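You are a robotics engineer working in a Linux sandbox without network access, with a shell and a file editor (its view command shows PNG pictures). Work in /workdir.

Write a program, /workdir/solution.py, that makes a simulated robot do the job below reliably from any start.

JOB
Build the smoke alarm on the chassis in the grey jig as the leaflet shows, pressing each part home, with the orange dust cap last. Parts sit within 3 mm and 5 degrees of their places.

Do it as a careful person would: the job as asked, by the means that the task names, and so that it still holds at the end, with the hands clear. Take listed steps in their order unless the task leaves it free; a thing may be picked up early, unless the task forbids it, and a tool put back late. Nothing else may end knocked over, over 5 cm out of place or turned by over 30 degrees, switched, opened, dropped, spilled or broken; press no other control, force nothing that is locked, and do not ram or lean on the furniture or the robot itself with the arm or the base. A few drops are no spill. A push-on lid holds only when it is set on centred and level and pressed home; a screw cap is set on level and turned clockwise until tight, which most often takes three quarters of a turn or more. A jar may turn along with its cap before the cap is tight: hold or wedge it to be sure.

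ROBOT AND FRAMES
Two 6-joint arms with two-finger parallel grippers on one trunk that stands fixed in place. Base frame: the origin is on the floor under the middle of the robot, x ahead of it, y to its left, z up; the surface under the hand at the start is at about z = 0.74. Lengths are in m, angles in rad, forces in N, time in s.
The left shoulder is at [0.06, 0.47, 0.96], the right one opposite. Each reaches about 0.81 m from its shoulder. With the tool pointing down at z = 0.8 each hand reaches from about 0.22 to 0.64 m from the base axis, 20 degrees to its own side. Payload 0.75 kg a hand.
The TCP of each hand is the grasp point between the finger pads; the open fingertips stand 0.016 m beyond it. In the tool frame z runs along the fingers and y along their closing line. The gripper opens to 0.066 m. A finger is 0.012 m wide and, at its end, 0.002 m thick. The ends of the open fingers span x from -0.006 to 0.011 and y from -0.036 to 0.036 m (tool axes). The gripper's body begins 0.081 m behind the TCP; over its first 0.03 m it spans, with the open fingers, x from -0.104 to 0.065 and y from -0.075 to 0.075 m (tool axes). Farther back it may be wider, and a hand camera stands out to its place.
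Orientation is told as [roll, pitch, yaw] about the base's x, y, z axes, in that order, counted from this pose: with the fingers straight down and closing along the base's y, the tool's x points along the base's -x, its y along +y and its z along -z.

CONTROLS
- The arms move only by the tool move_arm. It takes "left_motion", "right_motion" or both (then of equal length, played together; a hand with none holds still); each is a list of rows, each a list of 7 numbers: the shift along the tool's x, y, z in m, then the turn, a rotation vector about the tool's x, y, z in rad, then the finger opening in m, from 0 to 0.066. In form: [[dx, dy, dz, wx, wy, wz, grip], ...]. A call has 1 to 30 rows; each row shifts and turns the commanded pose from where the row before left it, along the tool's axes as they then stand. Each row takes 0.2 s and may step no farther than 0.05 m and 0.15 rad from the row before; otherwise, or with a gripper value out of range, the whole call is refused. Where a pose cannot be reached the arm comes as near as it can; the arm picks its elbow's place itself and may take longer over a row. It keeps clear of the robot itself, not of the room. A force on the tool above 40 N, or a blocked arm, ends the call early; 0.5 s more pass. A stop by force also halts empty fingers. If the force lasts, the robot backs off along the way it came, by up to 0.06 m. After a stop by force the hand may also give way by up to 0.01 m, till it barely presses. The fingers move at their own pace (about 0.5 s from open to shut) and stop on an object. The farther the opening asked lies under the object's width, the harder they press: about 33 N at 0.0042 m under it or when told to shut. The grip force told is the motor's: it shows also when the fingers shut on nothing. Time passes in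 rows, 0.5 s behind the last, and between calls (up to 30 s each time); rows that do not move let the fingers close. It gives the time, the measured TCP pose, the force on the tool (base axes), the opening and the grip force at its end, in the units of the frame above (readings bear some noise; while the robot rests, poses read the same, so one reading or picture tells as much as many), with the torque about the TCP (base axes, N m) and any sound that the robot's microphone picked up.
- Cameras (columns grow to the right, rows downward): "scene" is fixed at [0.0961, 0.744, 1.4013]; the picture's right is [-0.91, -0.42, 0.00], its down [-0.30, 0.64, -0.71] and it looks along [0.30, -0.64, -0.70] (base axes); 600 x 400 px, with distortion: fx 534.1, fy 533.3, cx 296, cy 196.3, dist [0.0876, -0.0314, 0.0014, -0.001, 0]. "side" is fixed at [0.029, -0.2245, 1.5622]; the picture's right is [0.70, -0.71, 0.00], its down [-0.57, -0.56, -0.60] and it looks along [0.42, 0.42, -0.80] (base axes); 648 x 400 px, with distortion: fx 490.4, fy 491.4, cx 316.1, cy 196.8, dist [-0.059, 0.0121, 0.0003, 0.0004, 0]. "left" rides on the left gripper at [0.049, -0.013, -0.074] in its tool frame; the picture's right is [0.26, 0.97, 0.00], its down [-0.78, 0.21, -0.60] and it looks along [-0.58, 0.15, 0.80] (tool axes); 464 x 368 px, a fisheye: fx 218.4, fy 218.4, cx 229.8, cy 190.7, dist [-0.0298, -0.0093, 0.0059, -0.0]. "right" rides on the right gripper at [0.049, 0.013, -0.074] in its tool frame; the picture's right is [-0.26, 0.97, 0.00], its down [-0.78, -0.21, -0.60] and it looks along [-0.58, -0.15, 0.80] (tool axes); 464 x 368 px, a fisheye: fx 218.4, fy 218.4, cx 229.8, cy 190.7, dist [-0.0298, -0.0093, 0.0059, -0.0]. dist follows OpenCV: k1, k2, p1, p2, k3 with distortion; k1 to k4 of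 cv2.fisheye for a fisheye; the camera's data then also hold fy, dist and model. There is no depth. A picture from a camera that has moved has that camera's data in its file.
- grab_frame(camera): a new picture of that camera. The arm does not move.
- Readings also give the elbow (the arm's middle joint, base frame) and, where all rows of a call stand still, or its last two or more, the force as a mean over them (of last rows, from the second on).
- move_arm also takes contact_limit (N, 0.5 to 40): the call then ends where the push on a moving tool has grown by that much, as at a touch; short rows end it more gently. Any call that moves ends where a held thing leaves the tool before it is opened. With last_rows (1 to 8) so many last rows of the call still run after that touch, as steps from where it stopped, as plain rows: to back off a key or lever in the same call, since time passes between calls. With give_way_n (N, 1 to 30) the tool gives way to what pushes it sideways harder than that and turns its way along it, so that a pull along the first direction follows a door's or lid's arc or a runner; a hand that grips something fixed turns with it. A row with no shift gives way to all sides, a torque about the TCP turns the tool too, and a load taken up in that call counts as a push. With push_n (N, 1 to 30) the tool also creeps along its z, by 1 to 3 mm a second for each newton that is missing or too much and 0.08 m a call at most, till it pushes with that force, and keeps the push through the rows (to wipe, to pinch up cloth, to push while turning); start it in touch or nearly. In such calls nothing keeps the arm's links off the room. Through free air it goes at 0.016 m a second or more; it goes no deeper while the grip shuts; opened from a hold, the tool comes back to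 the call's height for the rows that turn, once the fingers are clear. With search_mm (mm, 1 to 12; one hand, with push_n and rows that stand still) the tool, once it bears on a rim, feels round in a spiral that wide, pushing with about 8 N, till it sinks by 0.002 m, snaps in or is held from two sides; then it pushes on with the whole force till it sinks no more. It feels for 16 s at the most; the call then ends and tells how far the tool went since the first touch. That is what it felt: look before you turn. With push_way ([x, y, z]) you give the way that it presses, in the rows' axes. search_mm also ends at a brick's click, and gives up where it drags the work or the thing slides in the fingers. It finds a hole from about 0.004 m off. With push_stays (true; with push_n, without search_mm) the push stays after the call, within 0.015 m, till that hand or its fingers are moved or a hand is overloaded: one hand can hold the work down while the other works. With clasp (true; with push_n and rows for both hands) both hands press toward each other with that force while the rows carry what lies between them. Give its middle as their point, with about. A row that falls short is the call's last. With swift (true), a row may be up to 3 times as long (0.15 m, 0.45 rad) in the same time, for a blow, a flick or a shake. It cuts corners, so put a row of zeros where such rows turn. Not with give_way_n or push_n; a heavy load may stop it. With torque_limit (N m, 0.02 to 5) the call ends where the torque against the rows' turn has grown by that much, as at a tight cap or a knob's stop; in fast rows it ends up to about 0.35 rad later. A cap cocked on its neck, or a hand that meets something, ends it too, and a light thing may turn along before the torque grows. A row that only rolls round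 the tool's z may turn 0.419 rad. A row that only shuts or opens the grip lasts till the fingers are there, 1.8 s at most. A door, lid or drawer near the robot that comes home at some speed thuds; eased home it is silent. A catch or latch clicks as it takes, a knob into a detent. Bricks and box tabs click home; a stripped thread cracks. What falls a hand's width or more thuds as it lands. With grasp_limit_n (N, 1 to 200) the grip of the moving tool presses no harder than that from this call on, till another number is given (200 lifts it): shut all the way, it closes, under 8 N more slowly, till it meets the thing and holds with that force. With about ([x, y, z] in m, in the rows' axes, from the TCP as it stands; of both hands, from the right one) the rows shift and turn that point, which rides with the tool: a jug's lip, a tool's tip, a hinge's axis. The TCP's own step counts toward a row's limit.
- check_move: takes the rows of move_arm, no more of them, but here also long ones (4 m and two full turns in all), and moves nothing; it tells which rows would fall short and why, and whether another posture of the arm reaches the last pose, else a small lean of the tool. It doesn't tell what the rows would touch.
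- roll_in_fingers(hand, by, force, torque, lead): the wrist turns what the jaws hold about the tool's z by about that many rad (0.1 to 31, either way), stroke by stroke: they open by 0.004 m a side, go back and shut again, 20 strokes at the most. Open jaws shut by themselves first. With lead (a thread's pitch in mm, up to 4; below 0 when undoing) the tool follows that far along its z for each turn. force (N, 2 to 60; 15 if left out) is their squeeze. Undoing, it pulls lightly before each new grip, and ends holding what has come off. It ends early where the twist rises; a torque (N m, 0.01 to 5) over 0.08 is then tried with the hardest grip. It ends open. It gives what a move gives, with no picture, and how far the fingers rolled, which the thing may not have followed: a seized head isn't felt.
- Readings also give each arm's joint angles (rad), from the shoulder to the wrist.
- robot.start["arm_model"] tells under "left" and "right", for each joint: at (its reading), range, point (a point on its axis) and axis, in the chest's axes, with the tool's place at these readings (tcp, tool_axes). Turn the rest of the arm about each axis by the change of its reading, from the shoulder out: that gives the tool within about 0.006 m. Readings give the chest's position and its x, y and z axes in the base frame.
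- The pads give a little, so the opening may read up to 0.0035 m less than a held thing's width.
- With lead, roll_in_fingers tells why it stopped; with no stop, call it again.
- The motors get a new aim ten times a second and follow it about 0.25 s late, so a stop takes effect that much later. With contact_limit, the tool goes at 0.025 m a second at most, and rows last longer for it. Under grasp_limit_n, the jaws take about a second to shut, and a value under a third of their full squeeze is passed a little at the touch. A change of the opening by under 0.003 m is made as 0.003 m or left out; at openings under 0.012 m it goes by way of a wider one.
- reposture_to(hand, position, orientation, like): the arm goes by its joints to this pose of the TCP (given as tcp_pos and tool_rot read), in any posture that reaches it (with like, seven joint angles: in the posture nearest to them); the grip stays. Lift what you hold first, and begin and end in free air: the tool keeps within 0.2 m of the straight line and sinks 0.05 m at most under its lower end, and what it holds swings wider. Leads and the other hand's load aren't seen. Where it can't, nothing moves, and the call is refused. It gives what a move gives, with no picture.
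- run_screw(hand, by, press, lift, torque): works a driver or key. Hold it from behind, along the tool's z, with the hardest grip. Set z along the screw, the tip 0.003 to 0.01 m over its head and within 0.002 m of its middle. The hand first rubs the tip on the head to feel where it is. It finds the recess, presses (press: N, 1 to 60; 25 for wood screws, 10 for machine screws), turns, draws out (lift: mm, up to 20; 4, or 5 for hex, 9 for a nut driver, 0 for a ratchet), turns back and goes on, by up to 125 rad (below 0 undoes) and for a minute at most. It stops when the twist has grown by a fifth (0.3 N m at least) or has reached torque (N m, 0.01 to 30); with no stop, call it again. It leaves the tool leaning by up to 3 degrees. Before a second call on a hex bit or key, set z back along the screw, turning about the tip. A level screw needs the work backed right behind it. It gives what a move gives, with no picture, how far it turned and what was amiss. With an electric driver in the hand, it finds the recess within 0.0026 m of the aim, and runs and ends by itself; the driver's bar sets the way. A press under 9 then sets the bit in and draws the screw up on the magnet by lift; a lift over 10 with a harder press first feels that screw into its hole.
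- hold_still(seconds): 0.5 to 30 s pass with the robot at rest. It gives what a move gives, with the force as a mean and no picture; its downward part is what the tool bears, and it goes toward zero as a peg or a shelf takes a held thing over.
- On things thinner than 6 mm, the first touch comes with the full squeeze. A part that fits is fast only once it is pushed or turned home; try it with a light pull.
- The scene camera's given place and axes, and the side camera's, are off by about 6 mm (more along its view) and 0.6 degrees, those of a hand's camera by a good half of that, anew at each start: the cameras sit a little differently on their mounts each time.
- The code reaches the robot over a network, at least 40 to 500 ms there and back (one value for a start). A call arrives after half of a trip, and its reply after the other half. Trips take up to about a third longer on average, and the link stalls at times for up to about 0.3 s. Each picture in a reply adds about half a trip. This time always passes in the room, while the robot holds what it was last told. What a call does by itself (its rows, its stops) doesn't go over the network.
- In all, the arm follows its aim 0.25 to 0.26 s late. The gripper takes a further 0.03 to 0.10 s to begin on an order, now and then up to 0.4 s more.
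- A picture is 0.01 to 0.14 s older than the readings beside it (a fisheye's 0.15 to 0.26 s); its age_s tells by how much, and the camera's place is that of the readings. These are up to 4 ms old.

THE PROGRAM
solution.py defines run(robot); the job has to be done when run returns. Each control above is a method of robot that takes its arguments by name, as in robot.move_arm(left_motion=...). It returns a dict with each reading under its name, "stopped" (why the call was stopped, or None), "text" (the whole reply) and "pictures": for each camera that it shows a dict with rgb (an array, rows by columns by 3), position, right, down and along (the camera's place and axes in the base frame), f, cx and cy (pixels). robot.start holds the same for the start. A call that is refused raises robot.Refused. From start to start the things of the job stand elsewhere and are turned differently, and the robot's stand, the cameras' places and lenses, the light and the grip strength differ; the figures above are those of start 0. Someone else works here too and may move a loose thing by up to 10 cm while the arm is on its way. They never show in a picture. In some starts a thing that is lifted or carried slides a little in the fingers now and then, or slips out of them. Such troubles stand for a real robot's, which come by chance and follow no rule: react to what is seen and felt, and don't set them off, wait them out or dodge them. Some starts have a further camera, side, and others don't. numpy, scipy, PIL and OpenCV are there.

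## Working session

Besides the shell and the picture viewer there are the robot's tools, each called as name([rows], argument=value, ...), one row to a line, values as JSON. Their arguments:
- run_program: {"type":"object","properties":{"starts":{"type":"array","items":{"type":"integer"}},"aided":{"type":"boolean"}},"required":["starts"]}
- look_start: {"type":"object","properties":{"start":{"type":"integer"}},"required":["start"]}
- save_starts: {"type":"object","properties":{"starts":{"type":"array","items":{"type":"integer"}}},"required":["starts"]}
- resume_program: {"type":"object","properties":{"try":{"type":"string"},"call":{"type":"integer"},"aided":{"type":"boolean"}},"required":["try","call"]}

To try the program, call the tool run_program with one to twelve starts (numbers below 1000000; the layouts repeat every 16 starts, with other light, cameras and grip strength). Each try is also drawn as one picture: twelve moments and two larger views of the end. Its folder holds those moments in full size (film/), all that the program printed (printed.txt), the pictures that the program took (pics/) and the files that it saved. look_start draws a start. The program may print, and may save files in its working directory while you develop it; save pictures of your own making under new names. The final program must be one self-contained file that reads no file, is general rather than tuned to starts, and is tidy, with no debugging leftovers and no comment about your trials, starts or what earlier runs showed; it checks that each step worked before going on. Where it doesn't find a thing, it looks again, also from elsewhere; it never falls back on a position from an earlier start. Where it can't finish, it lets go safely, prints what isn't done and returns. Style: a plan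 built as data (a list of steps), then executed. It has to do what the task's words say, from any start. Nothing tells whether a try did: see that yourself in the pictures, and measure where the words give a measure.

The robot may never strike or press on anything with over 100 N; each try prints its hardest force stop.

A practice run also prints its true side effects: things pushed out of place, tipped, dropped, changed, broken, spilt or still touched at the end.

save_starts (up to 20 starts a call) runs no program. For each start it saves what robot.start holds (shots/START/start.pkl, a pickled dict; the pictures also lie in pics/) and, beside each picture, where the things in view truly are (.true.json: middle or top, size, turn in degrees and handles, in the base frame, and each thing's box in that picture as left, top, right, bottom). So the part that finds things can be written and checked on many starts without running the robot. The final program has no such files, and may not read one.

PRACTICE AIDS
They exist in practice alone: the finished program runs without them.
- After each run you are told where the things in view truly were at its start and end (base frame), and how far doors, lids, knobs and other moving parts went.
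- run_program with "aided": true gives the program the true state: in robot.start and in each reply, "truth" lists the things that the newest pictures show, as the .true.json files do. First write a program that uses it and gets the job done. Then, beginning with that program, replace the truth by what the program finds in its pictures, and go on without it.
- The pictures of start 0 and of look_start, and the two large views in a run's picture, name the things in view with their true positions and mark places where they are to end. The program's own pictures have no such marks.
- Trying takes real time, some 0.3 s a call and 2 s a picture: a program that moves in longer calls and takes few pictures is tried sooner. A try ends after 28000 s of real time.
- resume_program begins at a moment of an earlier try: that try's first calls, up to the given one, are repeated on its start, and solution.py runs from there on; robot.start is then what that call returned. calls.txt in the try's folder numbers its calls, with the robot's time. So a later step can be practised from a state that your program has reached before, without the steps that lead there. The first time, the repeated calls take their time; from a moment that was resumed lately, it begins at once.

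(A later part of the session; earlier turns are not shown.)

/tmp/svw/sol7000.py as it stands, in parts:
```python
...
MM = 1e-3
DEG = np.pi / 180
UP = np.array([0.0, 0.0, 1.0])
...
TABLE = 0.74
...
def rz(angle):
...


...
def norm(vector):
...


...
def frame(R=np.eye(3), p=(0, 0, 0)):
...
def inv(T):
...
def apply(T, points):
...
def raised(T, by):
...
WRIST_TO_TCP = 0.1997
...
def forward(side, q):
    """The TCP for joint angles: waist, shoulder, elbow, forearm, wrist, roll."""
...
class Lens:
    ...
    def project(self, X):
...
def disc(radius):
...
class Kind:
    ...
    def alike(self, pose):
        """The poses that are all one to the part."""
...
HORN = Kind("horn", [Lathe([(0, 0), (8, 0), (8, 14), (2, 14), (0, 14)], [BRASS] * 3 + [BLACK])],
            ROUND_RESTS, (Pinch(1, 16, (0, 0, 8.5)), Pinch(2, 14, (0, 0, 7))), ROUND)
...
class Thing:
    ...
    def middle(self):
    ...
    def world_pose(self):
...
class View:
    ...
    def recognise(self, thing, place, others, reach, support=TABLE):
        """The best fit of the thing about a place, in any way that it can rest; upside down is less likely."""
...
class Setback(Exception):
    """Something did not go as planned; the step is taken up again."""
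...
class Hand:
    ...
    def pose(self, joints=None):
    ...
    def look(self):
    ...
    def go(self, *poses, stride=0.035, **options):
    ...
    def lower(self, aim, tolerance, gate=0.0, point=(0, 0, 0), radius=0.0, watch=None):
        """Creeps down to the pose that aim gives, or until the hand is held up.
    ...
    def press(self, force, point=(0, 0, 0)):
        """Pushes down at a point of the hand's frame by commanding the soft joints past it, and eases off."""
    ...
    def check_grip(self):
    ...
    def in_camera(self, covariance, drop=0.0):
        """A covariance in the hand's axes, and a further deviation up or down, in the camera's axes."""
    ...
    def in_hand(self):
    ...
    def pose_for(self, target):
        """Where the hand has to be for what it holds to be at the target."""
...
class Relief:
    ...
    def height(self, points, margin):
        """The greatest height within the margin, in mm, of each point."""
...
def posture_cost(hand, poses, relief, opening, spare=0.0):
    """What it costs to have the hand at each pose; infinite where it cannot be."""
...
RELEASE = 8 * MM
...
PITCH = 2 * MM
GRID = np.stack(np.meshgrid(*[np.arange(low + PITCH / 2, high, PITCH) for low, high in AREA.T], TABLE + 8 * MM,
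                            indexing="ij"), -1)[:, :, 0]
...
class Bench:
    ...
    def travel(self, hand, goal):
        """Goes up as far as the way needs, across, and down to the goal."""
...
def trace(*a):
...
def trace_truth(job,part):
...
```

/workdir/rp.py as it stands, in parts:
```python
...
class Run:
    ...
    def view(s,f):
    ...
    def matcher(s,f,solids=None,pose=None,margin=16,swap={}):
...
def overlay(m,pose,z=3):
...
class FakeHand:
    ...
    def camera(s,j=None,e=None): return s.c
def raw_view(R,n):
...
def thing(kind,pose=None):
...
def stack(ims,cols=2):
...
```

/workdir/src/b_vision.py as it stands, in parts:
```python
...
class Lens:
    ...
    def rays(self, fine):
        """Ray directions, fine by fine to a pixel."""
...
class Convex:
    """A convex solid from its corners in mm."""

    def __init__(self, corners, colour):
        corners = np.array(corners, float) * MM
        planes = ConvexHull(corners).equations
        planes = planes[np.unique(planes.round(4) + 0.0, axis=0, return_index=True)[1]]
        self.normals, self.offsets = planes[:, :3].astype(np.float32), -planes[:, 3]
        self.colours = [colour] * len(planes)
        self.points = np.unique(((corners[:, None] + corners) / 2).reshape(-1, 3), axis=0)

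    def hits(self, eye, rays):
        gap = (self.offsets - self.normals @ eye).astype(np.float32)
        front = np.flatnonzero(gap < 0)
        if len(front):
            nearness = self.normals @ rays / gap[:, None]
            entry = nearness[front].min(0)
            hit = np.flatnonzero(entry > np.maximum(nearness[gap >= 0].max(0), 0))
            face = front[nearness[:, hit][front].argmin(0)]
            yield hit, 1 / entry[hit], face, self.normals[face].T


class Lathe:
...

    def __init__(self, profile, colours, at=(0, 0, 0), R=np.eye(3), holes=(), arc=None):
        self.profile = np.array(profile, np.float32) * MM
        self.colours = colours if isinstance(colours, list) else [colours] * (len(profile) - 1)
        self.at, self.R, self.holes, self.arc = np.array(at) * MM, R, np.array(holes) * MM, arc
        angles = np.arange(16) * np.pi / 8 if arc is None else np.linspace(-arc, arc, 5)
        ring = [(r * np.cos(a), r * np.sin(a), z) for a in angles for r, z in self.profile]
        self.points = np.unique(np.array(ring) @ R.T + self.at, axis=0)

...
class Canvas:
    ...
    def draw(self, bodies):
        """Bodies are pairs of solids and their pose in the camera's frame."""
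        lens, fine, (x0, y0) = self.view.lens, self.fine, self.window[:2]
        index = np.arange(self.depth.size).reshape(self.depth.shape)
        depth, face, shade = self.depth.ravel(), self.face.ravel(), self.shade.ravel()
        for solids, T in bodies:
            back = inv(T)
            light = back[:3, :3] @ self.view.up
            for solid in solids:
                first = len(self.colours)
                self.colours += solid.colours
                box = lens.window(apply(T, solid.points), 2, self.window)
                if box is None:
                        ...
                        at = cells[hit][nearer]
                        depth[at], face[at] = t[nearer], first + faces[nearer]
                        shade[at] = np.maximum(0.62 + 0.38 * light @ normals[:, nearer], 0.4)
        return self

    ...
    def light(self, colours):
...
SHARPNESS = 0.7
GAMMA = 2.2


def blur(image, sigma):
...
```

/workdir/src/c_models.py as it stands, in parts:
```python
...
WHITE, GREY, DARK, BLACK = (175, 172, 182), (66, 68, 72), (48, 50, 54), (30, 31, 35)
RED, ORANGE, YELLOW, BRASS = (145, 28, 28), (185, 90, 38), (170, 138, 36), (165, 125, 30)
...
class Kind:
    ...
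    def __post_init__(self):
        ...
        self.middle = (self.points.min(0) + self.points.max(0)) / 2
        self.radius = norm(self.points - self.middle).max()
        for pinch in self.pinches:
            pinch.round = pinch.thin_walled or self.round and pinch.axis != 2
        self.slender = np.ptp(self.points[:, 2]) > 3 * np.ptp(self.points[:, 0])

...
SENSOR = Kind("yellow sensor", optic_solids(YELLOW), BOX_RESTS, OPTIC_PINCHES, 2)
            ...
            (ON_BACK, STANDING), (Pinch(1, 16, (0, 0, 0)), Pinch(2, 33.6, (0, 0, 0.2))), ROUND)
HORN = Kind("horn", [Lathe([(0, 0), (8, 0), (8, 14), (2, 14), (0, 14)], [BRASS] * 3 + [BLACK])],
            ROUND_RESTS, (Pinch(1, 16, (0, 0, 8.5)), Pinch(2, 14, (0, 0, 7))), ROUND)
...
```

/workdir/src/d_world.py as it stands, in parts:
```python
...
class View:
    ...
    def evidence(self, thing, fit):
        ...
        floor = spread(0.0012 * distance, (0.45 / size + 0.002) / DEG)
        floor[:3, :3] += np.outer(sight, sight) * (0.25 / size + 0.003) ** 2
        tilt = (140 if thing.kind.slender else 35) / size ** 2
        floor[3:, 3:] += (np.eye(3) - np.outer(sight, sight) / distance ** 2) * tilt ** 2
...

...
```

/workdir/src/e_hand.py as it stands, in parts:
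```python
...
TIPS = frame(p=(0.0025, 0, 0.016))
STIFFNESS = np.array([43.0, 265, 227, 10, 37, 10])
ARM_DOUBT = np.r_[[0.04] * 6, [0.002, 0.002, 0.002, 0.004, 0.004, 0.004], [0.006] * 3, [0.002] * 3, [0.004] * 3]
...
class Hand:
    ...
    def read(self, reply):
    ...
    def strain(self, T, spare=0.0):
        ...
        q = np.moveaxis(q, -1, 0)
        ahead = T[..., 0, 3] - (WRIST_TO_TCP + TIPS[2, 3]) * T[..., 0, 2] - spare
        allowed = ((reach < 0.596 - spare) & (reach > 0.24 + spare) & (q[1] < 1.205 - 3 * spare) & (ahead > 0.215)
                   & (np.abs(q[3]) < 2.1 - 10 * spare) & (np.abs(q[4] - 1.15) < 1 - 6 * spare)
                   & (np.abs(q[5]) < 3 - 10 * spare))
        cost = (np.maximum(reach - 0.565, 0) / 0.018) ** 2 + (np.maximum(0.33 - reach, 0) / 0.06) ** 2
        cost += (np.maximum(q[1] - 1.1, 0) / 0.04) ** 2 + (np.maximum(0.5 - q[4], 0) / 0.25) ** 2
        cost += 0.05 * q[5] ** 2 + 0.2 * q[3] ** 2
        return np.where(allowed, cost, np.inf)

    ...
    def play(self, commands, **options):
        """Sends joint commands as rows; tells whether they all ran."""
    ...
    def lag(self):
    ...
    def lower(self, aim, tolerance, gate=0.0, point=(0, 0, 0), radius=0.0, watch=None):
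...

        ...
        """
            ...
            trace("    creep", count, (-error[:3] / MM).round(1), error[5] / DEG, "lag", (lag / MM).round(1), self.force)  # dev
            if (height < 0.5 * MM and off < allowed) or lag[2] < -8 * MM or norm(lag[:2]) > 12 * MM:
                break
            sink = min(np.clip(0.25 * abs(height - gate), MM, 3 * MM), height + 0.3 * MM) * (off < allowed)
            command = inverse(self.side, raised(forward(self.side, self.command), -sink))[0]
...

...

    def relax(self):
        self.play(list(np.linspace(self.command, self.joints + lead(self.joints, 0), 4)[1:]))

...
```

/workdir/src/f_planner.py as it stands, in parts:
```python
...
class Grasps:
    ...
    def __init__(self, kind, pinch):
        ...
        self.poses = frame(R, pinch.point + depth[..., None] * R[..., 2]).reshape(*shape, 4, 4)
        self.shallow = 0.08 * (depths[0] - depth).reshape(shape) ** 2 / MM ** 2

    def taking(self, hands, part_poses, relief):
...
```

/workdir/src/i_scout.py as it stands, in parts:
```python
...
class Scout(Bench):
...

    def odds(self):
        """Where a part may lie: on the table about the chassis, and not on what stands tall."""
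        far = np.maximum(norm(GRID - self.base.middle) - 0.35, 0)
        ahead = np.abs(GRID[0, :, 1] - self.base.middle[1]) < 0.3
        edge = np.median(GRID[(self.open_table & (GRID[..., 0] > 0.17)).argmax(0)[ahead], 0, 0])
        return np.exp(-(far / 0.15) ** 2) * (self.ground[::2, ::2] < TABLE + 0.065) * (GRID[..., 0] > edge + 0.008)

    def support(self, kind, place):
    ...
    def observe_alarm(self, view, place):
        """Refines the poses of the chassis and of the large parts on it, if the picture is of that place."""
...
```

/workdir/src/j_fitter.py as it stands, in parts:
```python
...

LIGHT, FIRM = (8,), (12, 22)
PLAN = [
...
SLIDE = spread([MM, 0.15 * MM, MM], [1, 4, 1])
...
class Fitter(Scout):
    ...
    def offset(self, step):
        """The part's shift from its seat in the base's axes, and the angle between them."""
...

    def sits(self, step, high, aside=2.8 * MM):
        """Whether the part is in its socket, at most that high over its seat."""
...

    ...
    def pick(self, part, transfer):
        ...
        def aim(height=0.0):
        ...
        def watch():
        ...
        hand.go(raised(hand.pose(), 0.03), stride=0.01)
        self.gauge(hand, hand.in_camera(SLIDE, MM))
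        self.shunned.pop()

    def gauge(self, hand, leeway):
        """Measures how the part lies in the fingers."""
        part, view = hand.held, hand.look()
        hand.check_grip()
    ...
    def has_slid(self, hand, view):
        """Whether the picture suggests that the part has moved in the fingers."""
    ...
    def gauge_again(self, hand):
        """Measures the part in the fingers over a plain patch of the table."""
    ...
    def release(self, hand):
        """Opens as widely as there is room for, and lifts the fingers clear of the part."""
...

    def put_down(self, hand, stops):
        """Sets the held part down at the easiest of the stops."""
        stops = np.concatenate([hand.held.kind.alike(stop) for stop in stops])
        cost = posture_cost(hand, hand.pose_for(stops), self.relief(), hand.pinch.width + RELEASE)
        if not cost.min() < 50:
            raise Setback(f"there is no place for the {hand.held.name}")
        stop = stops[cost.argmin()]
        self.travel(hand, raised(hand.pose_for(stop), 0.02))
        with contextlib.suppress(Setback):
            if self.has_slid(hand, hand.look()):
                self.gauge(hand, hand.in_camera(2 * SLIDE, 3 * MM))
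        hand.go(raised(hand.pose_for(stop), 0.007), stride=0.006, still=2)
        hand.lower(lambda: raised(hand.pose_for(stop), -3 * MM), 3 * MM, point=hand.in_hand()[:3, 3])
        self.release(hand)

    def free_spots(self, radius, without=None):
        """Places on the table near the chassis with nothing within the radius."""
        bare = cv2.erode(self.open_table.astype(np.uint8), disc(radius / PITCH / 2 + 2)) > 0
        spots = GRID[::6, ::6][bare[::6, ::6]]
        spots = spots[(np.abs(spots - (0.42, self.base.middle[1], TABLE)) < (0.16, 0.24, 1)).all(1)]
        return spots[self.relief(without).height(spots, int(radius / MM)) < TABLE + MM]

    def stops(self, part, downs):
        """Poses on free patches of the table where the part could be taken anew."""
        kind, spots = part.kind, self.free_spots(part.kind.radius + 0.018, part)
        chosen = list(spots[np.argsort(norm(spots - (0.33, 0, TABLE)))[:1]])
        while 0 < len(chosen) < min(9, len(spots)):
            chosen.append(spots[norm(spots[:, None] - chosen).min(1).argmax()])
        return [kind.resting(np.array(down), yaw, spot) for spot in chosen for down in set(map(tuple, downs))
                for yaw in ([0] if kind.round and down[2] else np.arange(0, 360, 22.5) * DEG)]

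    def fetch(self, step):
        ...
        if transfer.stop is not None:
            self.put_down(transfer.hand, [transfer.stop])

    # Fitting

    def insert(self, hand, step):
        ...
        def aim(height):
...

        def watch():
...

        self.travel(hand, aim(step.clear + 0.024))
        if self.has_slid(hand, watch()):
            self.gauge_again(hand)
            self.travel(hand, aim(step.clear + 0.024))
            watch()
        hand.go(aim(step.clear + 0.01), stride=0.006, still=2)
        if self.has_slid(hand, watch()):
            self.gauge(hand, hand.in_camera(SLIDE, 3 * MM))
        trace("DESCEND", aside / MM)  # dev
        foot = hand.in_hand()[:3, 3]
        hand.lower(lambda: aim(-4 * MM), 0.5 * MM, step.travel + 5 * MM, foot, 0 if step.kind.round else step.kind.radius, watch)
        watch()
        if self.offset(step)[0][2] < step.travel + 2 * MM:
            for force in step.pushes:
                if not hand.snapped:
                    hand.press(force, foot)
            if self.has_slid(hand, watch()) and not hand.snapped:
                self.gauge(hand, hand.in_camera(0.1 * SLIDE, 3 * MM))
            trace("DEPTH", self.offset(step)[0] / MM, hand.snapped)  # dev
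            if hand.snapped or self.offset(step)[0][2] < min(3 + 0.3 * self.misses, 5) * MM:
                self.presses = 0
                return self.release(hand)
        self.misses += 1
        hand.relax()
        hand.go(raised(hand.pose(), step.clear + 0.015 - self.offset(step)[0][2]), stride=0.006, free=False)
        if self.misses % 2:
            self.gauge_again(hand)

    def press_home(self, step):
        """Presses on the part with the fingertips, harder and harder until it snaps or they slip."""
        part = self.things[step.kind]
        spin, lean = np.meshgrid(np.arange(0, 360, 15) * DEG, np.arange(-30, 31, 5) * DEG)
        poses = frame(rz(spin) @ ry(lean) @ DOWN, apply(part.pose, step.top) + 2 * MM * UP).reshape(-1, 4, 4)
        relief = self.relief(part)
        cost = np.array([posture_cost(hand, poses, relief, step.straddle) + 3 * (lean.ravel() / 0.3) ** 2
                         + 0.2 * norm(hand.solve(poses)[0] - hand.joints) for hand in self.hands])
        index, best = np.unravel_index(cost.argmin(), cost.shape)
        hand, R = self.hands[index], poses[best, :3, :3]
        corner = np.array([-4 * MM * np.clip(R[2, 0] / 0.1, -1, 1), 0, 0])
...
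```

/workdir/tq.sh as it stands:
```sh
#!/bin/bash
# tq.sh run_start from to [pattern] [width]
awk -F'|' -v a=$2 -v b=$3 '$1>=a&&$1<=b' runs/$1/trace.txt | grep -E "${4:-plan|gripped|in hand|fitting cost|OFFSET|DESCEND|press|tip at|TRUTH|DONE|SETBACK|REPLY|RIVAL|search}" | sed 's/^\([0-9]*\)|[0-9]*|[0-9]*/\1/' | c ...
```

```bash
cd /workdir && cp -r src src_bak_0525 && python - <<'E'
import re
def sub(f,a,b,n=1):
    s=open(f).read(); assert s.count(a)>=1,(f,a); open(f,'w').write(s.replace(a,b) if n==0 else s.replace(a,b,n))
# 2 evidence floor
sub('src/c_models.py',"""        self.radius = norm(self.points - self.middle).max()
""","""        self.radius = norm(self.points - self.middle).max()
        self.girth = np.median(np.ptp(self.points, axis=0))
""")
sub('src/d_world.py',"""        floor[:3, :3] += np.outer(sight, sight) * (0.25 / size + 0.003) ** 2
""","""        floor[:3, :3] += np.outer(sight, sight) * (1.2 * distance / self.lens.focal[0] / thing.kind.girth + 0.001) ** 2
""")
# 6 body keep-out
sub('src/e_hand.py',"""        ahead = T[..., 0, 3] - (WRIST_TO_TCP + TIPS[2, 3]) * T[..., 0, 2] - spare
        allowed = ((reach < 0.596 - spare) & (reach > 0.24 + spare) & (q[1] < 1.205 - 3 * spare) & (ahead > 0.215)
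                   & (np.abs(q[3]) < 2.1 - 10 * spare) & (np.abs(q[4] - 1.15) < 1 - 6 * spare)
                   & (np.abs(q[5]) < 3 - 10 * spare))
""","""        from_trunk = (T[..., 0, :3] @ OUTPOSTS.T + T[..., 0, 3:] - KEEP_OUT).min(-1) - spare / 2
        allowed = ((reach < 0.596 - spare) & (reach > 0.24 + spare) & (q[1] < 1.205 - 3 * spare) & (from_trunk > 0)
                   & (np.abs(q[3]) < 2.1 - 10 * spare) & (np.abs(q[4] - 1.15) < 1 - 6 * spare)
                   & (np.abs(q[5]) < 3 - 10 * spare))
""")
sub('src/e_hand.py',"""        cost += 0.05 * q[5] ** 2 + 0.2 * q[3] ** 2
""","""        cost += 0.05 * q[5] ** 2 + 0.2 * q[3] ** 2 + (np.maximum(0.015 - from_trunk, 0) / 0.006) ** 2
""")
sub('src/e_hand.py',"""STIFFNESS =""","""OUTPOSTS = np.array([(0, 0, 0), (0, 0, -216)] + [(x, y, -112) for x in (-106, 62) for y in (-75, 75)]) * MM
KEEP_OUT = np.array([0.215, 0.208] + [0.17] * 4)
STIFFNESS =""")
# 8 creep
sub('src/e_hand.py',"""            if (height < 0.5 * MM and off < allowed) or lag[2] < -8 * MM or norm(lag[:2]) > 12 * MM:
                break
""","""            held_up = lag[2] < (-12 if height > gate + 3 * MM else -8) * MM or norm(lag[:2]) > 12 * MM
            if held_up or height < 0.5 * MM and off < allowed:
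                break
""")
# 1 seek
sub('src/e_hand.py',"""    def relax(self):""","""    def seek(self, force):
        \"\"\"Feels round in a spiral for the socket on whose rim the held part stands, and pushes it in.\"\"\"
        way = -forward(self.side, self.joints)[2, :3]
        if self.play([self.command] * 3, push_n=force, search_mm=4, push_way=way.tolist()) or self.stopped:
            self.command = self.joints
        trace("seek", force, self.force, self.snapped)  # dev
        self.relax()

    def relax(self):""")
# 9 bite
sub('src/f_planner.py',"""        self.shallow = 0.08 * (depths[0] - depth).reshape(shape) ** 2 / MM ** 2
""","""        bite = depth * np.abs(np.sin(lean)) + 5 * MM * np.abs(np.cos(lean)) if pinch.round else np.inf
        self.shallow = (0.08 * (depths[0] - depth) ** 2 + np.maximum(2 * MM - bite, 0) ** 2).reshape(shape) / MM ** 2
""")
E
cat t35.py; grep -h "body\|KEEP\|keep" runs/025_start8/printed.txt | head -5; head -c 2500 runs/025_start8/printed.txt
```

```text
"planner over layouts with true poses"
from sv import *
import time,tr,glob
def truth_job(lay):
    f=f'/tmp/svw/stock{lay}.pkl'; K=pickle.load(open(f if os.path.exists(f) else '/tmp/svw/stock1.pkl','rb'))
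    job,views,ex,D=load(K['path'],False); TT=tr.things(lay)
    TT.setdefault('alarm chassis',dict(centre=[.47,.09,.758],yaw=-90,tilt=0))
    for k,th in job.things.items():
        t=TT[NAMES[k]]; c=np.array(t['centre']); R=rz(t['yaw']*DEG)
        if k in(SENSOR,EMITTER): R=R@rx(np.pi/2); R=R@rz(np.pi/2) if abs(c[2]-.746)<5e-4 else R
        if k is CELL: R=R@rx(-np.pi/2)
        if k is HORN and t['tilt']>80: R=R@rx(np.pi/2)
        P=frame(R,c-R@k.middle)
        if k in(CHASSIS,HOLDER,REST): P=frame(R,[c[0],c[1],TABLE])
        th.put(P,spread(.001,1))
    if os.path.exists(f): job.ground,job.open_table=K['ground'],K['open']
    else: job.ground=bare_table(); job.open_table=GRID[...,0]>0.2
    job.explained=(job.ground[::2,::2]<TABLE+.001)&(GRID[...,0]>0.2)
    return job
if __name__=='__main__':
  lays=[int(a) for a in sys.argv[1].split(',')]
  for a in sys.argv[2:]: exec(a)
  for lay in lays:
    job=truth_job(lay); o=[]; t0=time.time()
    for step in PLAN:
        part=job.things[step.kind]; job.open_table=job.open_table|footprints([part],.014); job.explain([part],.024)
        s=part.name.split()[-1][:4]
        for n in range(5):
            down=part.nearest_rest()[0]
            stops=job.stops(part,[down,part.kind.rests[0],STANDING])
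            rel=job.relief(part); T=plan_transfer(job.hands,part,job.seat(step),step.lean,stops,rel,[])
            if T is None: s+=' NONE(%d)'%len(stops); break
            P=part.pose@T.grasp; T.grasp=inv(moved(part.pose,np.r_[0,0,0,S._T.twist*DEG*UP],part.middle))@P; c=posture_cost(T.hand,P[None],rel,T.pinch.opening)[0]
            s+=' %s%d/%.0f'%(T.hand.side[0],T.pinch.axis,lean_of(P)/DEG)+('!%.0f'%c if c>9 else '')+('t%d'%S._T.twist if S._T.twist else '')
            if T.stop is None:
                Ps=step.kind.alike(job.seat(step))@T.grasp; c=fitting_cost(T.hand,Ps,rel,T.pinch,step.lean)
                s+='>%.0f'%(lean_of(Ps[c.argmin()])/DEG)+('!%.0f'%c.min() if c.min()>9 else ''); break
            part.put(T.stop,spread(.001,1))
        part.put(job.seat(step),spread(.001,1)); part.fitted=True; o.append(s)
    print(lay,'|'.join(o),'%.0fs'%(time.time()-t0),flush=True)
```

```bash
cd /workdir && for f in runs/0{16,17,18,19,20,21,22}_*/trace.txt; do [ -f $f ] && awk -v f=$f '/ plan /{p=$0} /DEPTH|DESCEND|DONE|SETBACK|tip at/{ if (p ~ /board/) {printf "%s ", substr($0,index($0," "),50)} } END{print f}' $f | cut -c1-420; done 2>/dev/null | grep DESC
```

```text
 DESCEND [0 0]  tip at [-0.74 -0.59 -3.46] True  DONE circuit board [True False] runs/016_start17/trace.txt
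 DESCEND [0 0]  tip at [-1.33 1.22 -1.66] False  tip at [-1.51 0.7 -1.55] False  tip at [-5.92 1.13 -6.05] False  DONE circuit board [False False] runs/016_start19/trace.txt
 SETBACK the circuit board cannot go in as it is h  DESCEND [0 0 0]  DEPTH [0.51 -0.83 0.37] False  tip at [0.63 -0.92 -2.29] lean 0.84  tip at [0.02 -0.19 -1.56] False  tip at [0.04 -0.42 -3.08] True  DONE circuit board True runs/021_start17/trace.txt
 DESCEND [0 0 0]  DEPTH [0.62 -1.02 0.62] False  tip at [1.39 -0.61 -2.1] lean 0.81  tip at [1.46 -0.89 -2.51] True  DONE circuit board True runs/021_start19/trace.txt
 DESCEND [0 0 0]  DEPTH [0.41 -0.5 0.65] False  tip at [0.87 -0.4 -1.69] lean 0.21  tip at [1.37 0.04 -0.2] False  tip at [0.9 1.13 -2.43] True  DONE circuit board True runs/021_start27/trace.txt
 DESCEND [0 0 0]  DEPTH [0.95 -0.75 -0.77] False  tip at [0.5 -0.38 -1.44] lean 0.17  tip at [0.96 -0.17 -1.16] False  tip at [0.81 -0.06 -2.25] True  DONE circuit board True runs/022_start21/trace.txt
 DESCEND [0 0 0]  DEPTH [0.67 0.51 1.86] False  tip at [1.06 0.05 -1.43] lean 10.58  tip at [0.67 -0.88 -2.2] True  DONE circuit board True runs/022_start24/trace.txt
```

```bash
cd /workdir && python - <<'E'
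def sub(f,a,b,n=1):
    s=open(f).read(); assert s.count(a)>=1,(f,a); open(f,'w').write(s.replace(a,b) if n==0 else s.replace(a,b,n))
F='src/j_fitter.py'
sub(F,"""        self.gauge(hand, hand.in_camera(SLIDE, MM))
        self.shunned.pop()
""","""        try:
            self.gauge(hand, hand.in_camera(SLIDE, MM))
        except Setback:
            hand.check_grip()
            self.gauge_again(hand)
""")
sub(F,"""            self.put_down(transfer.hand, [transfer.stop])
""","""            self.put_down(transfer.hand, [transfer.stop])
            self.shunned.pop()
""")
s=open(F).read()
a=s.index("    def put_down(self"); b=s.index("    def stops(self")
s=s[:a]+'''    def put_down(self, hand, stops):
        """Sets the held part down at the easiest of the stops or, if it can reach none, as it is on any free patch."""
        kind, relief, R = hand.held.kind, self.relief(), hand.held.world_pose()[:3, :3]
        foot = kind.middle @ R.T * (1, 1, 0) + (kind.points @ R[2]).min() * UP
        anyhow = [frame(p=(*spot[:2], TABLE)) @ frame(rz(yaw * DEG)) @ frame(R, -foot)
                  for spot in self.free_spots(kind.radius + 0.018) for yaw in range(0, 360, 60)]
        for poses in [pose for stop in stops for pose in kind.alike(stop)], anyhow:
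            cost = posture_cost(hand, hand.pose_for(np.reshape(poses, (-1, 4, 4))), relief, hand.pinch.width + RELEASE)
            if (cost < 50).any():
                stop = poses[cost.argmin()]
                break
        else:
            raise Setback(f"there is no place for the {kind.name}")
        self.travel(hand, raised(hand.pose_for(stop), 0.02))
        with contextlib.suppress(Setback):
            if self.has_slid(hand, hand.look()):
                self.gauge(hand, hand.in_camera(2 * SLIDE, 3 * MM))
        hand.go(raised(hand.pose_for(stop), 0.007), stride=0.006, still=2)
        hand.lower(lambda: raised(hand.pose_for(stop), -3 * MM), 3 * MM, 3 * MM, hand.in_hand()[:3, 3])
        self.release(hand)

    def free_spots(self, radius, without=None):
        """Places on the table near the chassis with nothing within the radius."""
        bare = cv2.erode(self.open_table.astype(np.uint8), disc(radius / PITCH / 2 + 2)) > 0
        spots = GRID[::6, ::6][bare[::6, ::6]]
        spots = spots[(np.abs(spots - (0.42, self.base.middle[1], TABLE)) < (0.16, 0.24, 1)).all(1)]
        spots = spots[spots[:, 0] > self.table_edge() + 0.045]
        return spots[self.relief(without).height(spots, int(radius / MM)) < TABLE + MM]

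'''+s[b:]
a=s.index("        self.travel(hand, aim(step.clear + 0.024))\n        if self.has_slid"); b=s.index("    def press_home(self")
s=s[:a]+'''        self.travel(hand, aim(step.clear + 0.024))
        if self.has_slid(hand, watch()):
            self.gauge_again(hand)
            self.travel(hand, aim(step.clear + 0.024))
            watch()
        hand.go(aim(step.clear + 0.01), stride=0.006, still=2)
        watch()
        trace("DESCEND", aside / MM)  # dev
        foot, hand.snapped = hand.in_hand()[:3, 3], False
        hand.lower(lambda: aim(-4 * MM), 0.5 * MM, step.travel + 5 * MM, foot, 0 if step.kind.round else step.kind.radius, watch)
        watch()
        if self.height(step) < step.travel + 4 * MM and self.push_in(hand, step):
            self.presses = 0
            return self.release(hand)
        self.misses += 1
        hand.relax()
        hand.go(raised(hand.pose(), step.clear + 0.015 - self.height(step)), stride=0.006, free=False)
        if self.misses % 2:
            self.gauge_again(hand)

    def push_in(self, hand, step):
        """Presses the held part, feels round for the socket, and presses harder; tells whether it may be let go."""
        foot = hand.in_hand()[:3, 3]

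        def is_in():
            deep = self.height(step) < min(3 + 0.4 * self.misses, 5) * MM
            return hand.snapped or deep and (step.pushes is not FIRM or self.misses > 2)

        for count, force in enumerate(step.pushes):
            if hand.snapped or count and is_in():
                break
            hand.seek(force) if count == 1 else hand.press(force, foot)
            self.observe_alarm(hand.look(), self.base.middle)
            hand.check_grip()
            trace("DEPTH", self.offset(step)[0] / MM, hand.snapped); trace_truth(self, hand.held)  # dev
        return is_in()

'''+s[b:]
open(F,'w').write(s)
sub(F,"LIGHT, FIRM = (8,), (12, 22)","LIGHT, FIRM = (8, 9), (12, 18, 26)")
sub(F,"""    def sits(self,""","""    def height(self, step):
        return self.offset(step)[0][2]

    def sits(self,""")
S='src/i_scout.py'
sub(S,"""    def odds(self):""","""    def table_edge(self):
        ahead = np.abs(GRID[0, :, 1] - self.base.middle[1]) < 0.3
        return np.median(GRID[(self.open_table & (GRID[..., 0] > 0.17)).argmax(0)[ahead], 0, 0])

    def odds(self):""")
sub(S,"""        ahead = np.abs(GRID[0, :, 1] - self.base.middle[1]) < 0.3
        edge = np.median(GRID[(self.open_table & (GRID[..., 0] > 0.17)).argmax(0)[ahead], 0, 0])
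        return np.exp(-(far / 0.15) ** 2) * (self.ground[::2, ::2] < TABLE + 0.065) * (GRID[..., 0] > edge + 0.008)
""","""        on_table = GRID[..., 0] > self.table_edge() + 0.008
        return np.exp(-(far / 0.15) ** 2) * (self.ground[::2, ::2] < TABLE + 0.065) * on_table
""")
E
ls /tmp/svw | head -30; (python t35.py 0,1,2,3,4,5,6,7 > /tmp/a.txt 2>&1 &  python t35.py 8,9,10,11,12,13,14,15 > /tmp/b.txt 2>&1; wait); sleep 5; cat /tmp/a.txt /tmp/b.txt
```

```text
id0.pkl
id1.pkl
sol.py
sol6032.py
sol6053.py
sol6054.py
sol6077.py
sol6095.py
sol6114.py
sol6115.py
sol6136.py
sol6308.py
sol6348.py
sol6349.py
sol6976.py
sol6977.py
sol7000.py
sol7004.py
sol7005.py
sol7011.py
stock0.pkl
stock1.pkl
stock11.pkl
stock13.pkl
stock15.pkl
stock2.pkl
stock3.pkl
stock4.pkl
stock5.pkl
stock8.pkl
0 boar l1/15>15|sens l0/38t-12 l0/52 l0/0>0|emit l2/30 l0/52 l0/8>8|cell l1/0>0|horn l1/8>8|cham l1/0>0|scre l1/30>30|pipe l1/23>23|plun l1/0>0|cove l1/0>0|cap l1/0>0 11s
1 boar l1/0>0|sens r0/15 r0/52 l0/0>0|emit r1/38t12 l0/0>0|cell r1/27 l1/0>0|horn l1/8>8|cham l1/15>15|scre l1/30>30|pipe l1/23>23|plun l1/0>0|cove l1/0>0|cap l1/0>0 11s
2 boar r1/23>23|sens l0/30t-12 r0/38 r1/15>15|emit r0/52 r0/23>23|cell r1/21>21|horn r1/15>15|cham r1/15>15|scre r1/15>15|pipe r1/8>8|plun r1/15>15|cove l1/15>15|cap l1/15>15 7s
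3 boar l1/15>15|sens l0/23 l0/38 l1/0>0|emit l0/15 l0/38 l0/8>8|cell l1/21t12>15|horn l1/23>23|cham l1/23>23|scre l1/8>8|pipe l1/15>15|plun r1/30 l1/0>0|cove l1/0>0|cap l1/0>0 10s
4 boar r1/23>23|sens r0/0 r0/38 r0/15>15|emit r0/0 r0/52 r0/23>23|cell r1/23>23|horn l1/23 r1/8>8|cham l1/15 r1/15>15|scre r1/15>15|pipe r1/8>8|plun l1/30>30|cove l1/38>38|cap r1/23>23 11s
5 boar l1/0>0|sens l2/0 l0/38 l1/0>0|emit l0/30t12 l0/38 l0/0>0|cell l1/0>0|horn l1/8>8|cham l1/15>15|scre r1/38>38|pipe l1/23>23|plun l1/15>15|cove l1/0>0|cap l1/0>0 10s
6 boar l1/15>15|sens r0/23 l0/38 l1/0>0|emit l0/30 l0/52 l0/0>0|cell l1/17>7|horn l1/8>8|cham r1/8 l1/0>0|scre r1/38>38|pipe l1/15>15|plun r1/38>38|cove l1/0>0|cap l1/0>0 10s
7 boar l1/15>15|sens r2/30 r0/52 l0/0>0|emit l2/0 l0/52 l0/0>0|cell l1/15>0|horn l1/15>15|cham l1/23>23|scre l1/0>0|pipe l1/15>15|plun l1/38>38|cove l1/0>0|cap l1/0>0 10s
8 boar r1/23>23|sens r0/0 r0/38 r0/15>15|emit r0/0 r0/38 r0/15>15|cell r1/23>23|horn r1/0 r1/38 r1/8>8|cham r1/15>15|scre r1/23>23|pipe r1/8>8|plun r1/15>15|cove l1/15 l1/38>38|cap r1/23>23 16s
9 boar r1/23>23|sens r0/0 r0/52 r0/15>15|emit r2/0 r0/52 r0/15>15|cell r1/27 r1/23>23|horn r1/8>8|cham r1/15>15|scre r1/15>15|pipe r1/8>8|plun r1/23>23|cove l1/8 r1/15>15|cap l1/38>38 14s
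10 boar l1/15>15|sens r0/0 r0/38 l0/23>23|emit r0/52 l0/23>23|cell r1/23 l1/15>15|horn l1/30>30|cham l1/15>15|scre l1/15>15|pipe r1/23>23|plun r1/30>30|cove l1/15>15|cap l1/15>15 10s
11 boar l1/0>0|sens l0/38 l1/0>0|emit l0/0 l0/38 l0/0>0|cell l1/0>0|horn l1/15>15|cham l1/30>30|scre r1/38>38|pipe l1/23>23|plun l1/0>0|cove l1/0>0|cap l1/0>0 8s
12 boar l1/0>0|sens l2/0 l0/52 l0/0>0|emit r2/0 r0/38 l0/8>8|cell l1/0>0|horn l1/15>15|cham l1/0>0|scre r1/15 l1/0>0|pipe l1/15>15|plun l1/0>0|cove l1/0>0|cap l1/0>0 11s
13 boar l1/15>15|sens l0/38t12 l1/0>0|emit l2/0 l0/52 l0/8>8|cell l1/0>0|horn r1/15 l1/8>8|cham r1/30 l1/0>0|scre l1/8>8|pipe l1/15>15|plun l1/0>0|cove l1/0>0|cap l1/0>0 8s
14 boar l1/15>15|sens l2/0 l0/38 l0/23>23|emit l0/38t-12 l0/23>23|cell l1/27t-12>23|horn r1/23>23|cham r1/15 l1/15>15|scre l1/15>15|pipe r1/23>23|plun r1/30>30|cove l1/15>15|cap l1/15>15 9s
15 boar l1/0>0|sens r0/30 l0/38 l1/0>0|emit r0/15 r0/52 l0/0>0|cell l1/15>0|horn l1/8>8|cham l1/23>23|scre l1/0>0|pipe r1/23>23|plun l1/0>0|cove l1/0>0|cap l1/0>0 10s
```

```bash
cd /workdir && cat t46.py; ./tq.sh 022_start24 0 215 'horn|RIVAL|search' 170 | head -50
```

```text
from rp import *
ims=[]
for run,ns in (('022_start24',(200,201,202)),('022_start21',(184,185,186,187,188)),('021_start17',(110,113)),('021_start19',(73,76))):
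    R=Run(run)
    for f in R.fits:
        if f['n'] in ns and f['name']=='horn':
            im=overlay(R.matcher(f,margin=10),f['pose'],1); ims.append(cv2.resize(im,None,fx=390/im.shape[1],fy=390/im.shape[1],interpolation=cv2.INTER_CUBIC))
stack(ims[:12],4)
25   recognise horn [[0.61 0.46] [0.62 0.46] [0.62 0.46] [0.63 0.47]]
25   recognise horn [[0.34 0.28] [0.46 0.4] [0.46 0.39] [0.37 0.3]]
25   recognise horn [[0.76 0.61] [0.68 0.56] [0.68 0.57] [0.66 0.54]]
25   recognise horn [[0.09 0.01] [0.67 0.31] [0.34 0.15] [0.08 0.01]]
25   recognise horn [[0.45 0.13] [0.45 0.12] [0.61 0.29] [0 0] [0.26 0.05]]
25 rest horn [0.24] -1.2 [5.67 -0.18 0]
25 stock horn 0.47 [328.62 -136.87 748]
59   recognise horn [[0.38 0.35] [0.38 0.35] [0.37 0.32] [0.39 0.31] [0.27 0.19]]
68 search yellow sensor 0.91 [303 -201 748]
128   recognise horn [[0.03 0] [0 0] [0.01 0] [0.2 0.04]]
194   recognise horn [[0.07 0.02] [0.07 0.02] [0.05 0.01] [0 0] [0.1 0.02]]
195   recognise horn [[0.06 0.01] [0.07 0.01] [0.07 0.02] [0 0] [0.09 0.02]]
198 search horn 0.93 [263 -59 748]
199   recognise horn [[0.33 0.3] [0.34 0.3] [0.32 0.28] [0.27 0.16] [0.18 0.14]]
200   fit 200 horn  px 10.42 e 0.73 c 0.86 d [-1.7 0.2 -0.1] [-1.8 -4.1 1]
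200 rest horn [0.02] 0.05 [0.27 0.71 0]
200 TRUTH horn [261 -62 8] 75 91 est-truth [-0.5 0.1 0] z axis [0.94 -0.35 0]
200 plan horn right cost 14.55 1.68 via [413 -291 747]
201   fit 201 horn  px 3.14 e 0.47 c 0.73 d [-0.3 -1.1 -0.4] [-0.1 0 1.4]
201 SETBACK the horn is not where it was 
202   recognise horn [[0.34 0.3] [0.34 0.31] [0.32 0.28] [0.28 0.17] [0.17 0.14]]
202   fit 202 horn  px 2.85 e 0.47 c 0.71 d [0.6 -0.3 -0] [-0 -0 0.7]
203   fit 203 horn  px 11.59 e 0.84 c 0.33 d [1.1 3.7 15.9] [2.8 3 4.9]
204   recognise horn [[0.45 0.14] [0.4 0.13] [0.16 0.14] [0.34 0.08] [0.25 0.17]]
204   fit 204 horn  px 10.7 e 0.81 c 0.25 d [-0.1 4.8 27] [14.6 23.5 5.4]
207 search horn 0.94 [263 -59 748]
208   recognise horn [[0.22 0.19] [0.22 0.19] [0.21 0.12] [0.24 0.14] [0.27 0.14]]
208 search horn 0.88 [281 125 748]
209   recognise horn [[0.56 0.28] [0.31 0.2] [0.37 0.24]]
210   fit 210 horn  px 8.34 e 0.62 c 0.88 d [3.4 4.8 -2.6] [6.6 3.3 1.8]
210 rest horn [9.64] -5.02 [-0.74 13.85 0]
210 TRUTH horn [261 -62 8] 75 91 est-truth [17.2 183.2 -1.1] z axis [-0 0 1]
210 plan horn right cost 1.65 1.16 via False
211   fit 211 horn  px 3.96 e 0.47 c 0.74 d [-1.1 0.2 -2.5] [-0.1 0.1 0.2]
211 SETBACK the horn is not where it was 
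212   recognise horn [[0.57 0.3] [0.38 0.25] [0.38 0.25] [0.31 0.2]]
212   fit 212 horn  px 3.41 e 0.71 c 0.81 d [-1.1 -1.4 -1.9] [-0.3 0.1 0.1]
213   fit 213 horn  px 10.59 e 0.68 c 0.88 d [-0.7 5.4 -2] [26.8 9.3 2.4]
213 rest horn [13.38] -3.14 [-20.61 -6.47 0]
213 TRUTH horn [261 -62 8] 75 91 est-truth [14.8 183.9 -1] z axis [-0.01 -0 1]
213 plan horn right cost 1.41 0.92 via False
214   fit 214 horn  px 3.87 e 0.52 c 0.75 d [1.4 -0.9 -2.5] [-0.2 0 0.4]
214 SETBACK the horn is not where it was 
215   recognise horn [[0.56 0.28] [0.24 0.15] [0 0] [0.28 0.19]]
215   fit 215 horn  px 3.4 e 0.71 c 0.79 d [1.3 -1.8 -1.9] [-0.3 -0 0.1]
```

```bash
cd /workdir && cat > t47.py <<'E'
from rp import *
R=Run('022_start24'); ims=[]
for n in (59,199,200,201,202,208):
    v=raw_view(R,n); c=apply(inv(v.camera),np.array([.261,-.062,.748])); u,w=v.lens.project(c).astype(int); h=int(v.lens.focal[0]*0.018/norm(c))
    im=v.rgb[max(w-h,0):w+h,max(u-h,0):u+h,::-1]; ims.append(cv2.resize(im,(330,330),interpolation=cv2.INTER_CUBIC)); print(n,v.camera[:3,3]-[.261,-.062,.748],v.camera[:3,2])
R=Run('022_start21')
for f in R.fits:
    if f['name']=='horn' and f['n'] in (184,185,187):
        v=R.view(f); c=apply(f['pose'],HORN.middle); u,w=v.lens.project(c).astype(int); h=int(v.lens.focal[0]*0.018/norm(c))
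        ims.append(cv2.resize(v.rgb[max(w-h,0):w+h,max(u-h,0):u+h,::-1],(330,330),interpolation=cv2.INTER_CUBIC))
stack(ims[:9],3)
E
python t47.py
```

```text
59 [ 0.07 -0.05  0.16] [ 0.09 -0.47 -0.88]
199 [-0.01  0.    0.15] [ 0.49  0.06 -0.87]
200 [ 0.03 -0.07  0.11] [-0.3   0.8  -0.52]
201 [ 0.02  0.01  0.13] [-0.07 -0.13 -0.99]
202 [-0.01  0.01  0.15] [ 0.49 -0.02 -0.87]
208 [-0.01 -0.    0.15] [ 0.35  0.33 -0.88]
```

View /workdir/v/a.png

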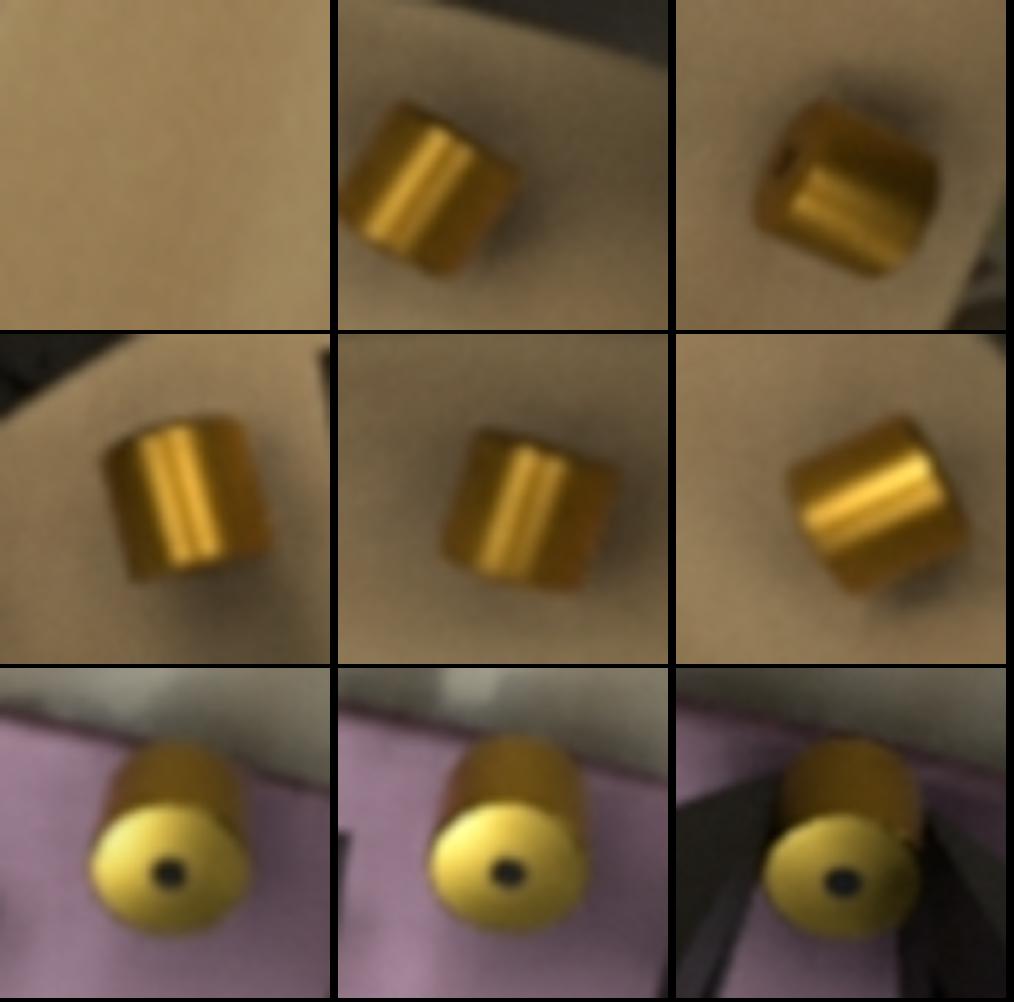

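```bash
cd /workdir && python - <<'E'
def sub(f,a,b,n=1):
    s=open(f).read(); assert s.count(a)>=1,(f,a); open(f,'w').write(s.replace(a,b) if n==0 else s.replace(a,b,n))
B='src/b_vision.py'
sub(B,'''    """A convex solid from its corners in mm."""
''','''    """A convex solid from its corners in mm."""
    polished = False
''')
sub(B,"""holes=(), arc=None):
""","""holes=(), arc=None, polished=False):
        self.polished = polished
""")
sub(B,"""                        depth[at], face[at] = t[nearer], first + faces[nearer]
                        shade[at] = np.maximum(0.62 + 0.38 * light @ normals[:, nearer], 0.4)
""","""                        depth[at], face[at], normals = t[nearer], first + faces[nearer], normals[:, nearer]
                        shade[at] = np.maximum(0.62 + 0.38 * light @ normals, 0.4)
                        if solid.polished and abs(light[2]) < 0.8:
                            sight = rays[:, hit[nearer]]
                            mirrored = light @ (sight - 2 * normals * (sight * normals).sum(0))
                            shade[at] = np.interp(mirrored, *POLISH)
""")
sub(B,"""GAMMA = 2.2
""","""GAMMA = 2.2
POLISH = (0.55, 0.85), (0.58, 1.1)
""")
sub('src/c_models.py',"[BRASS] * 3 + [BLACK])]","[BRASS] * 3 + [BLACK], polished=True)]")
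E
cat > t48.py <<'E'
from rp import *
import b_vision
R=Run('022_start24'); P=np.array([.261,-.062,.748])
V={n:raw_view(R,n) for n in (199,200,201,202,208)}
for pol in eval(sys.argv[1]):
    b_vision.POLISH=pol; o=[]; ims=[]
    for n,v in V.items():
        f=v.recognise(thing(HORN),P,[],0.02); W=v.camera@f.pose
        o.append('%.2f/%.2f/%.2f ol%.2f %s'%(f.edges,f.colour,f.proof,f.outline,np.round((apply(W,HORN.middle)-P)*1e3).astype(int)))
        m=v.matcher(thing(HORN),f.pose,[],10); im=overlay(m,f.pose,1); ims.append(cv2.resize(im,None,fx=390/im.shape[1],fy=390/im.shape[1],interpolation=cv2.INTER_CUBIC))
    print(pol,*o,sep=' | ')
for n,v in V.items(): print(n,'sensor',v.recognise(thing(SENSOR),P,[],0.005).proof)
stack(ims,3)
E
python t48.py "[((0.4,0.85),(0.58,1.1)),((0.65,0.85),(0.58,1.1)),((0.7,0.85),(0.58,1.0)),((-0.3,0.2,0.6,0.85),(0.6,0.45,0.6,1.1)),((0.55,0.85),(0.58,1.1))]"
```

```text
((0.4, 0.85), (0.58, 1.1)) | 0.81/0.93/0.67 ol0.90 [ 5 -9 -5] | 0.90/0.94/0.79 ol0.95 [ 0  2  0] | 0.86/0.94/0.75 ol0.94 [ 0  1 -3] | 0.86/0.93/0.71 ol0.90 [ 1  1 -6] | 0.83/0.90/0.65 ol0.89 [-2  2 -5]
((0.65, 0.85), (0.58, 1.1)) | 0.89/0.95/0.76 ol0.92 [ 4 -8 -1] | 0.87/0.94/0.77 ol0.94 [ 0  2  1] | 0.93/0.96/0.80 ol0.92 [ 1  1  1] | 0.90/0.95/0.76 ol0.90 [ 0  2 -2] | 0.87/0.92/0.70 ol0.90 [-3  2 -3]
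((0.7, 0.85), (0.58, 1.0)) | 0.87/0.94/0.74 ol0.92 [ 4 -8  1] | 0.86/0.94/0.75 ol0.94 [ 0  1  1] | 0.92/0.94/0.78 ol0.92 [ 1  1  2] | 0.89/0.93/0.75 ol0.91 [ 0  2  1] | 0.86/0.89/0.67 ol0.90 [-3  2 -1]
((-0.3, 0.2, 0.6, 0.85), (0.6, 0.45, 0.6, 1.1)) | 0.87/0.94/0.75 ol0.92 [ 4 -9 -3] | 0.89/0.95/0.78 ol0.95 [ 0  2  1] | 0.92/0.96/0.80 ol0.93 [ 0  1 -1] | 0.90/0.95/0.75 ol0.91 [ 0  1 -4] | 0.86/0.93/0.70 ol0.89 [-3  2 -4]
((0.55, 0.85), (0.58, 1.1)) | 0.87/0.94/0.74 ol0.91 [ 4 -9 -4] | 0.89/0.94/0.78 ol0.95 [ 0  2  1] | 0.91/0.96/0.81 ol0.94 [ 0  1 -2] | 0.89/0.95/0.76 ol0.91 [ 1  1 -5] | 0.86/0.91/0.69 ol0.90 [-3  2 -4]
199 sensor 0.1037504544688147
200 sensor 0.5626637627724955
201 sensor 0.3564520489027342
202 sensor 0.29860167691485234
208 sensor 0.2800533488321297
```

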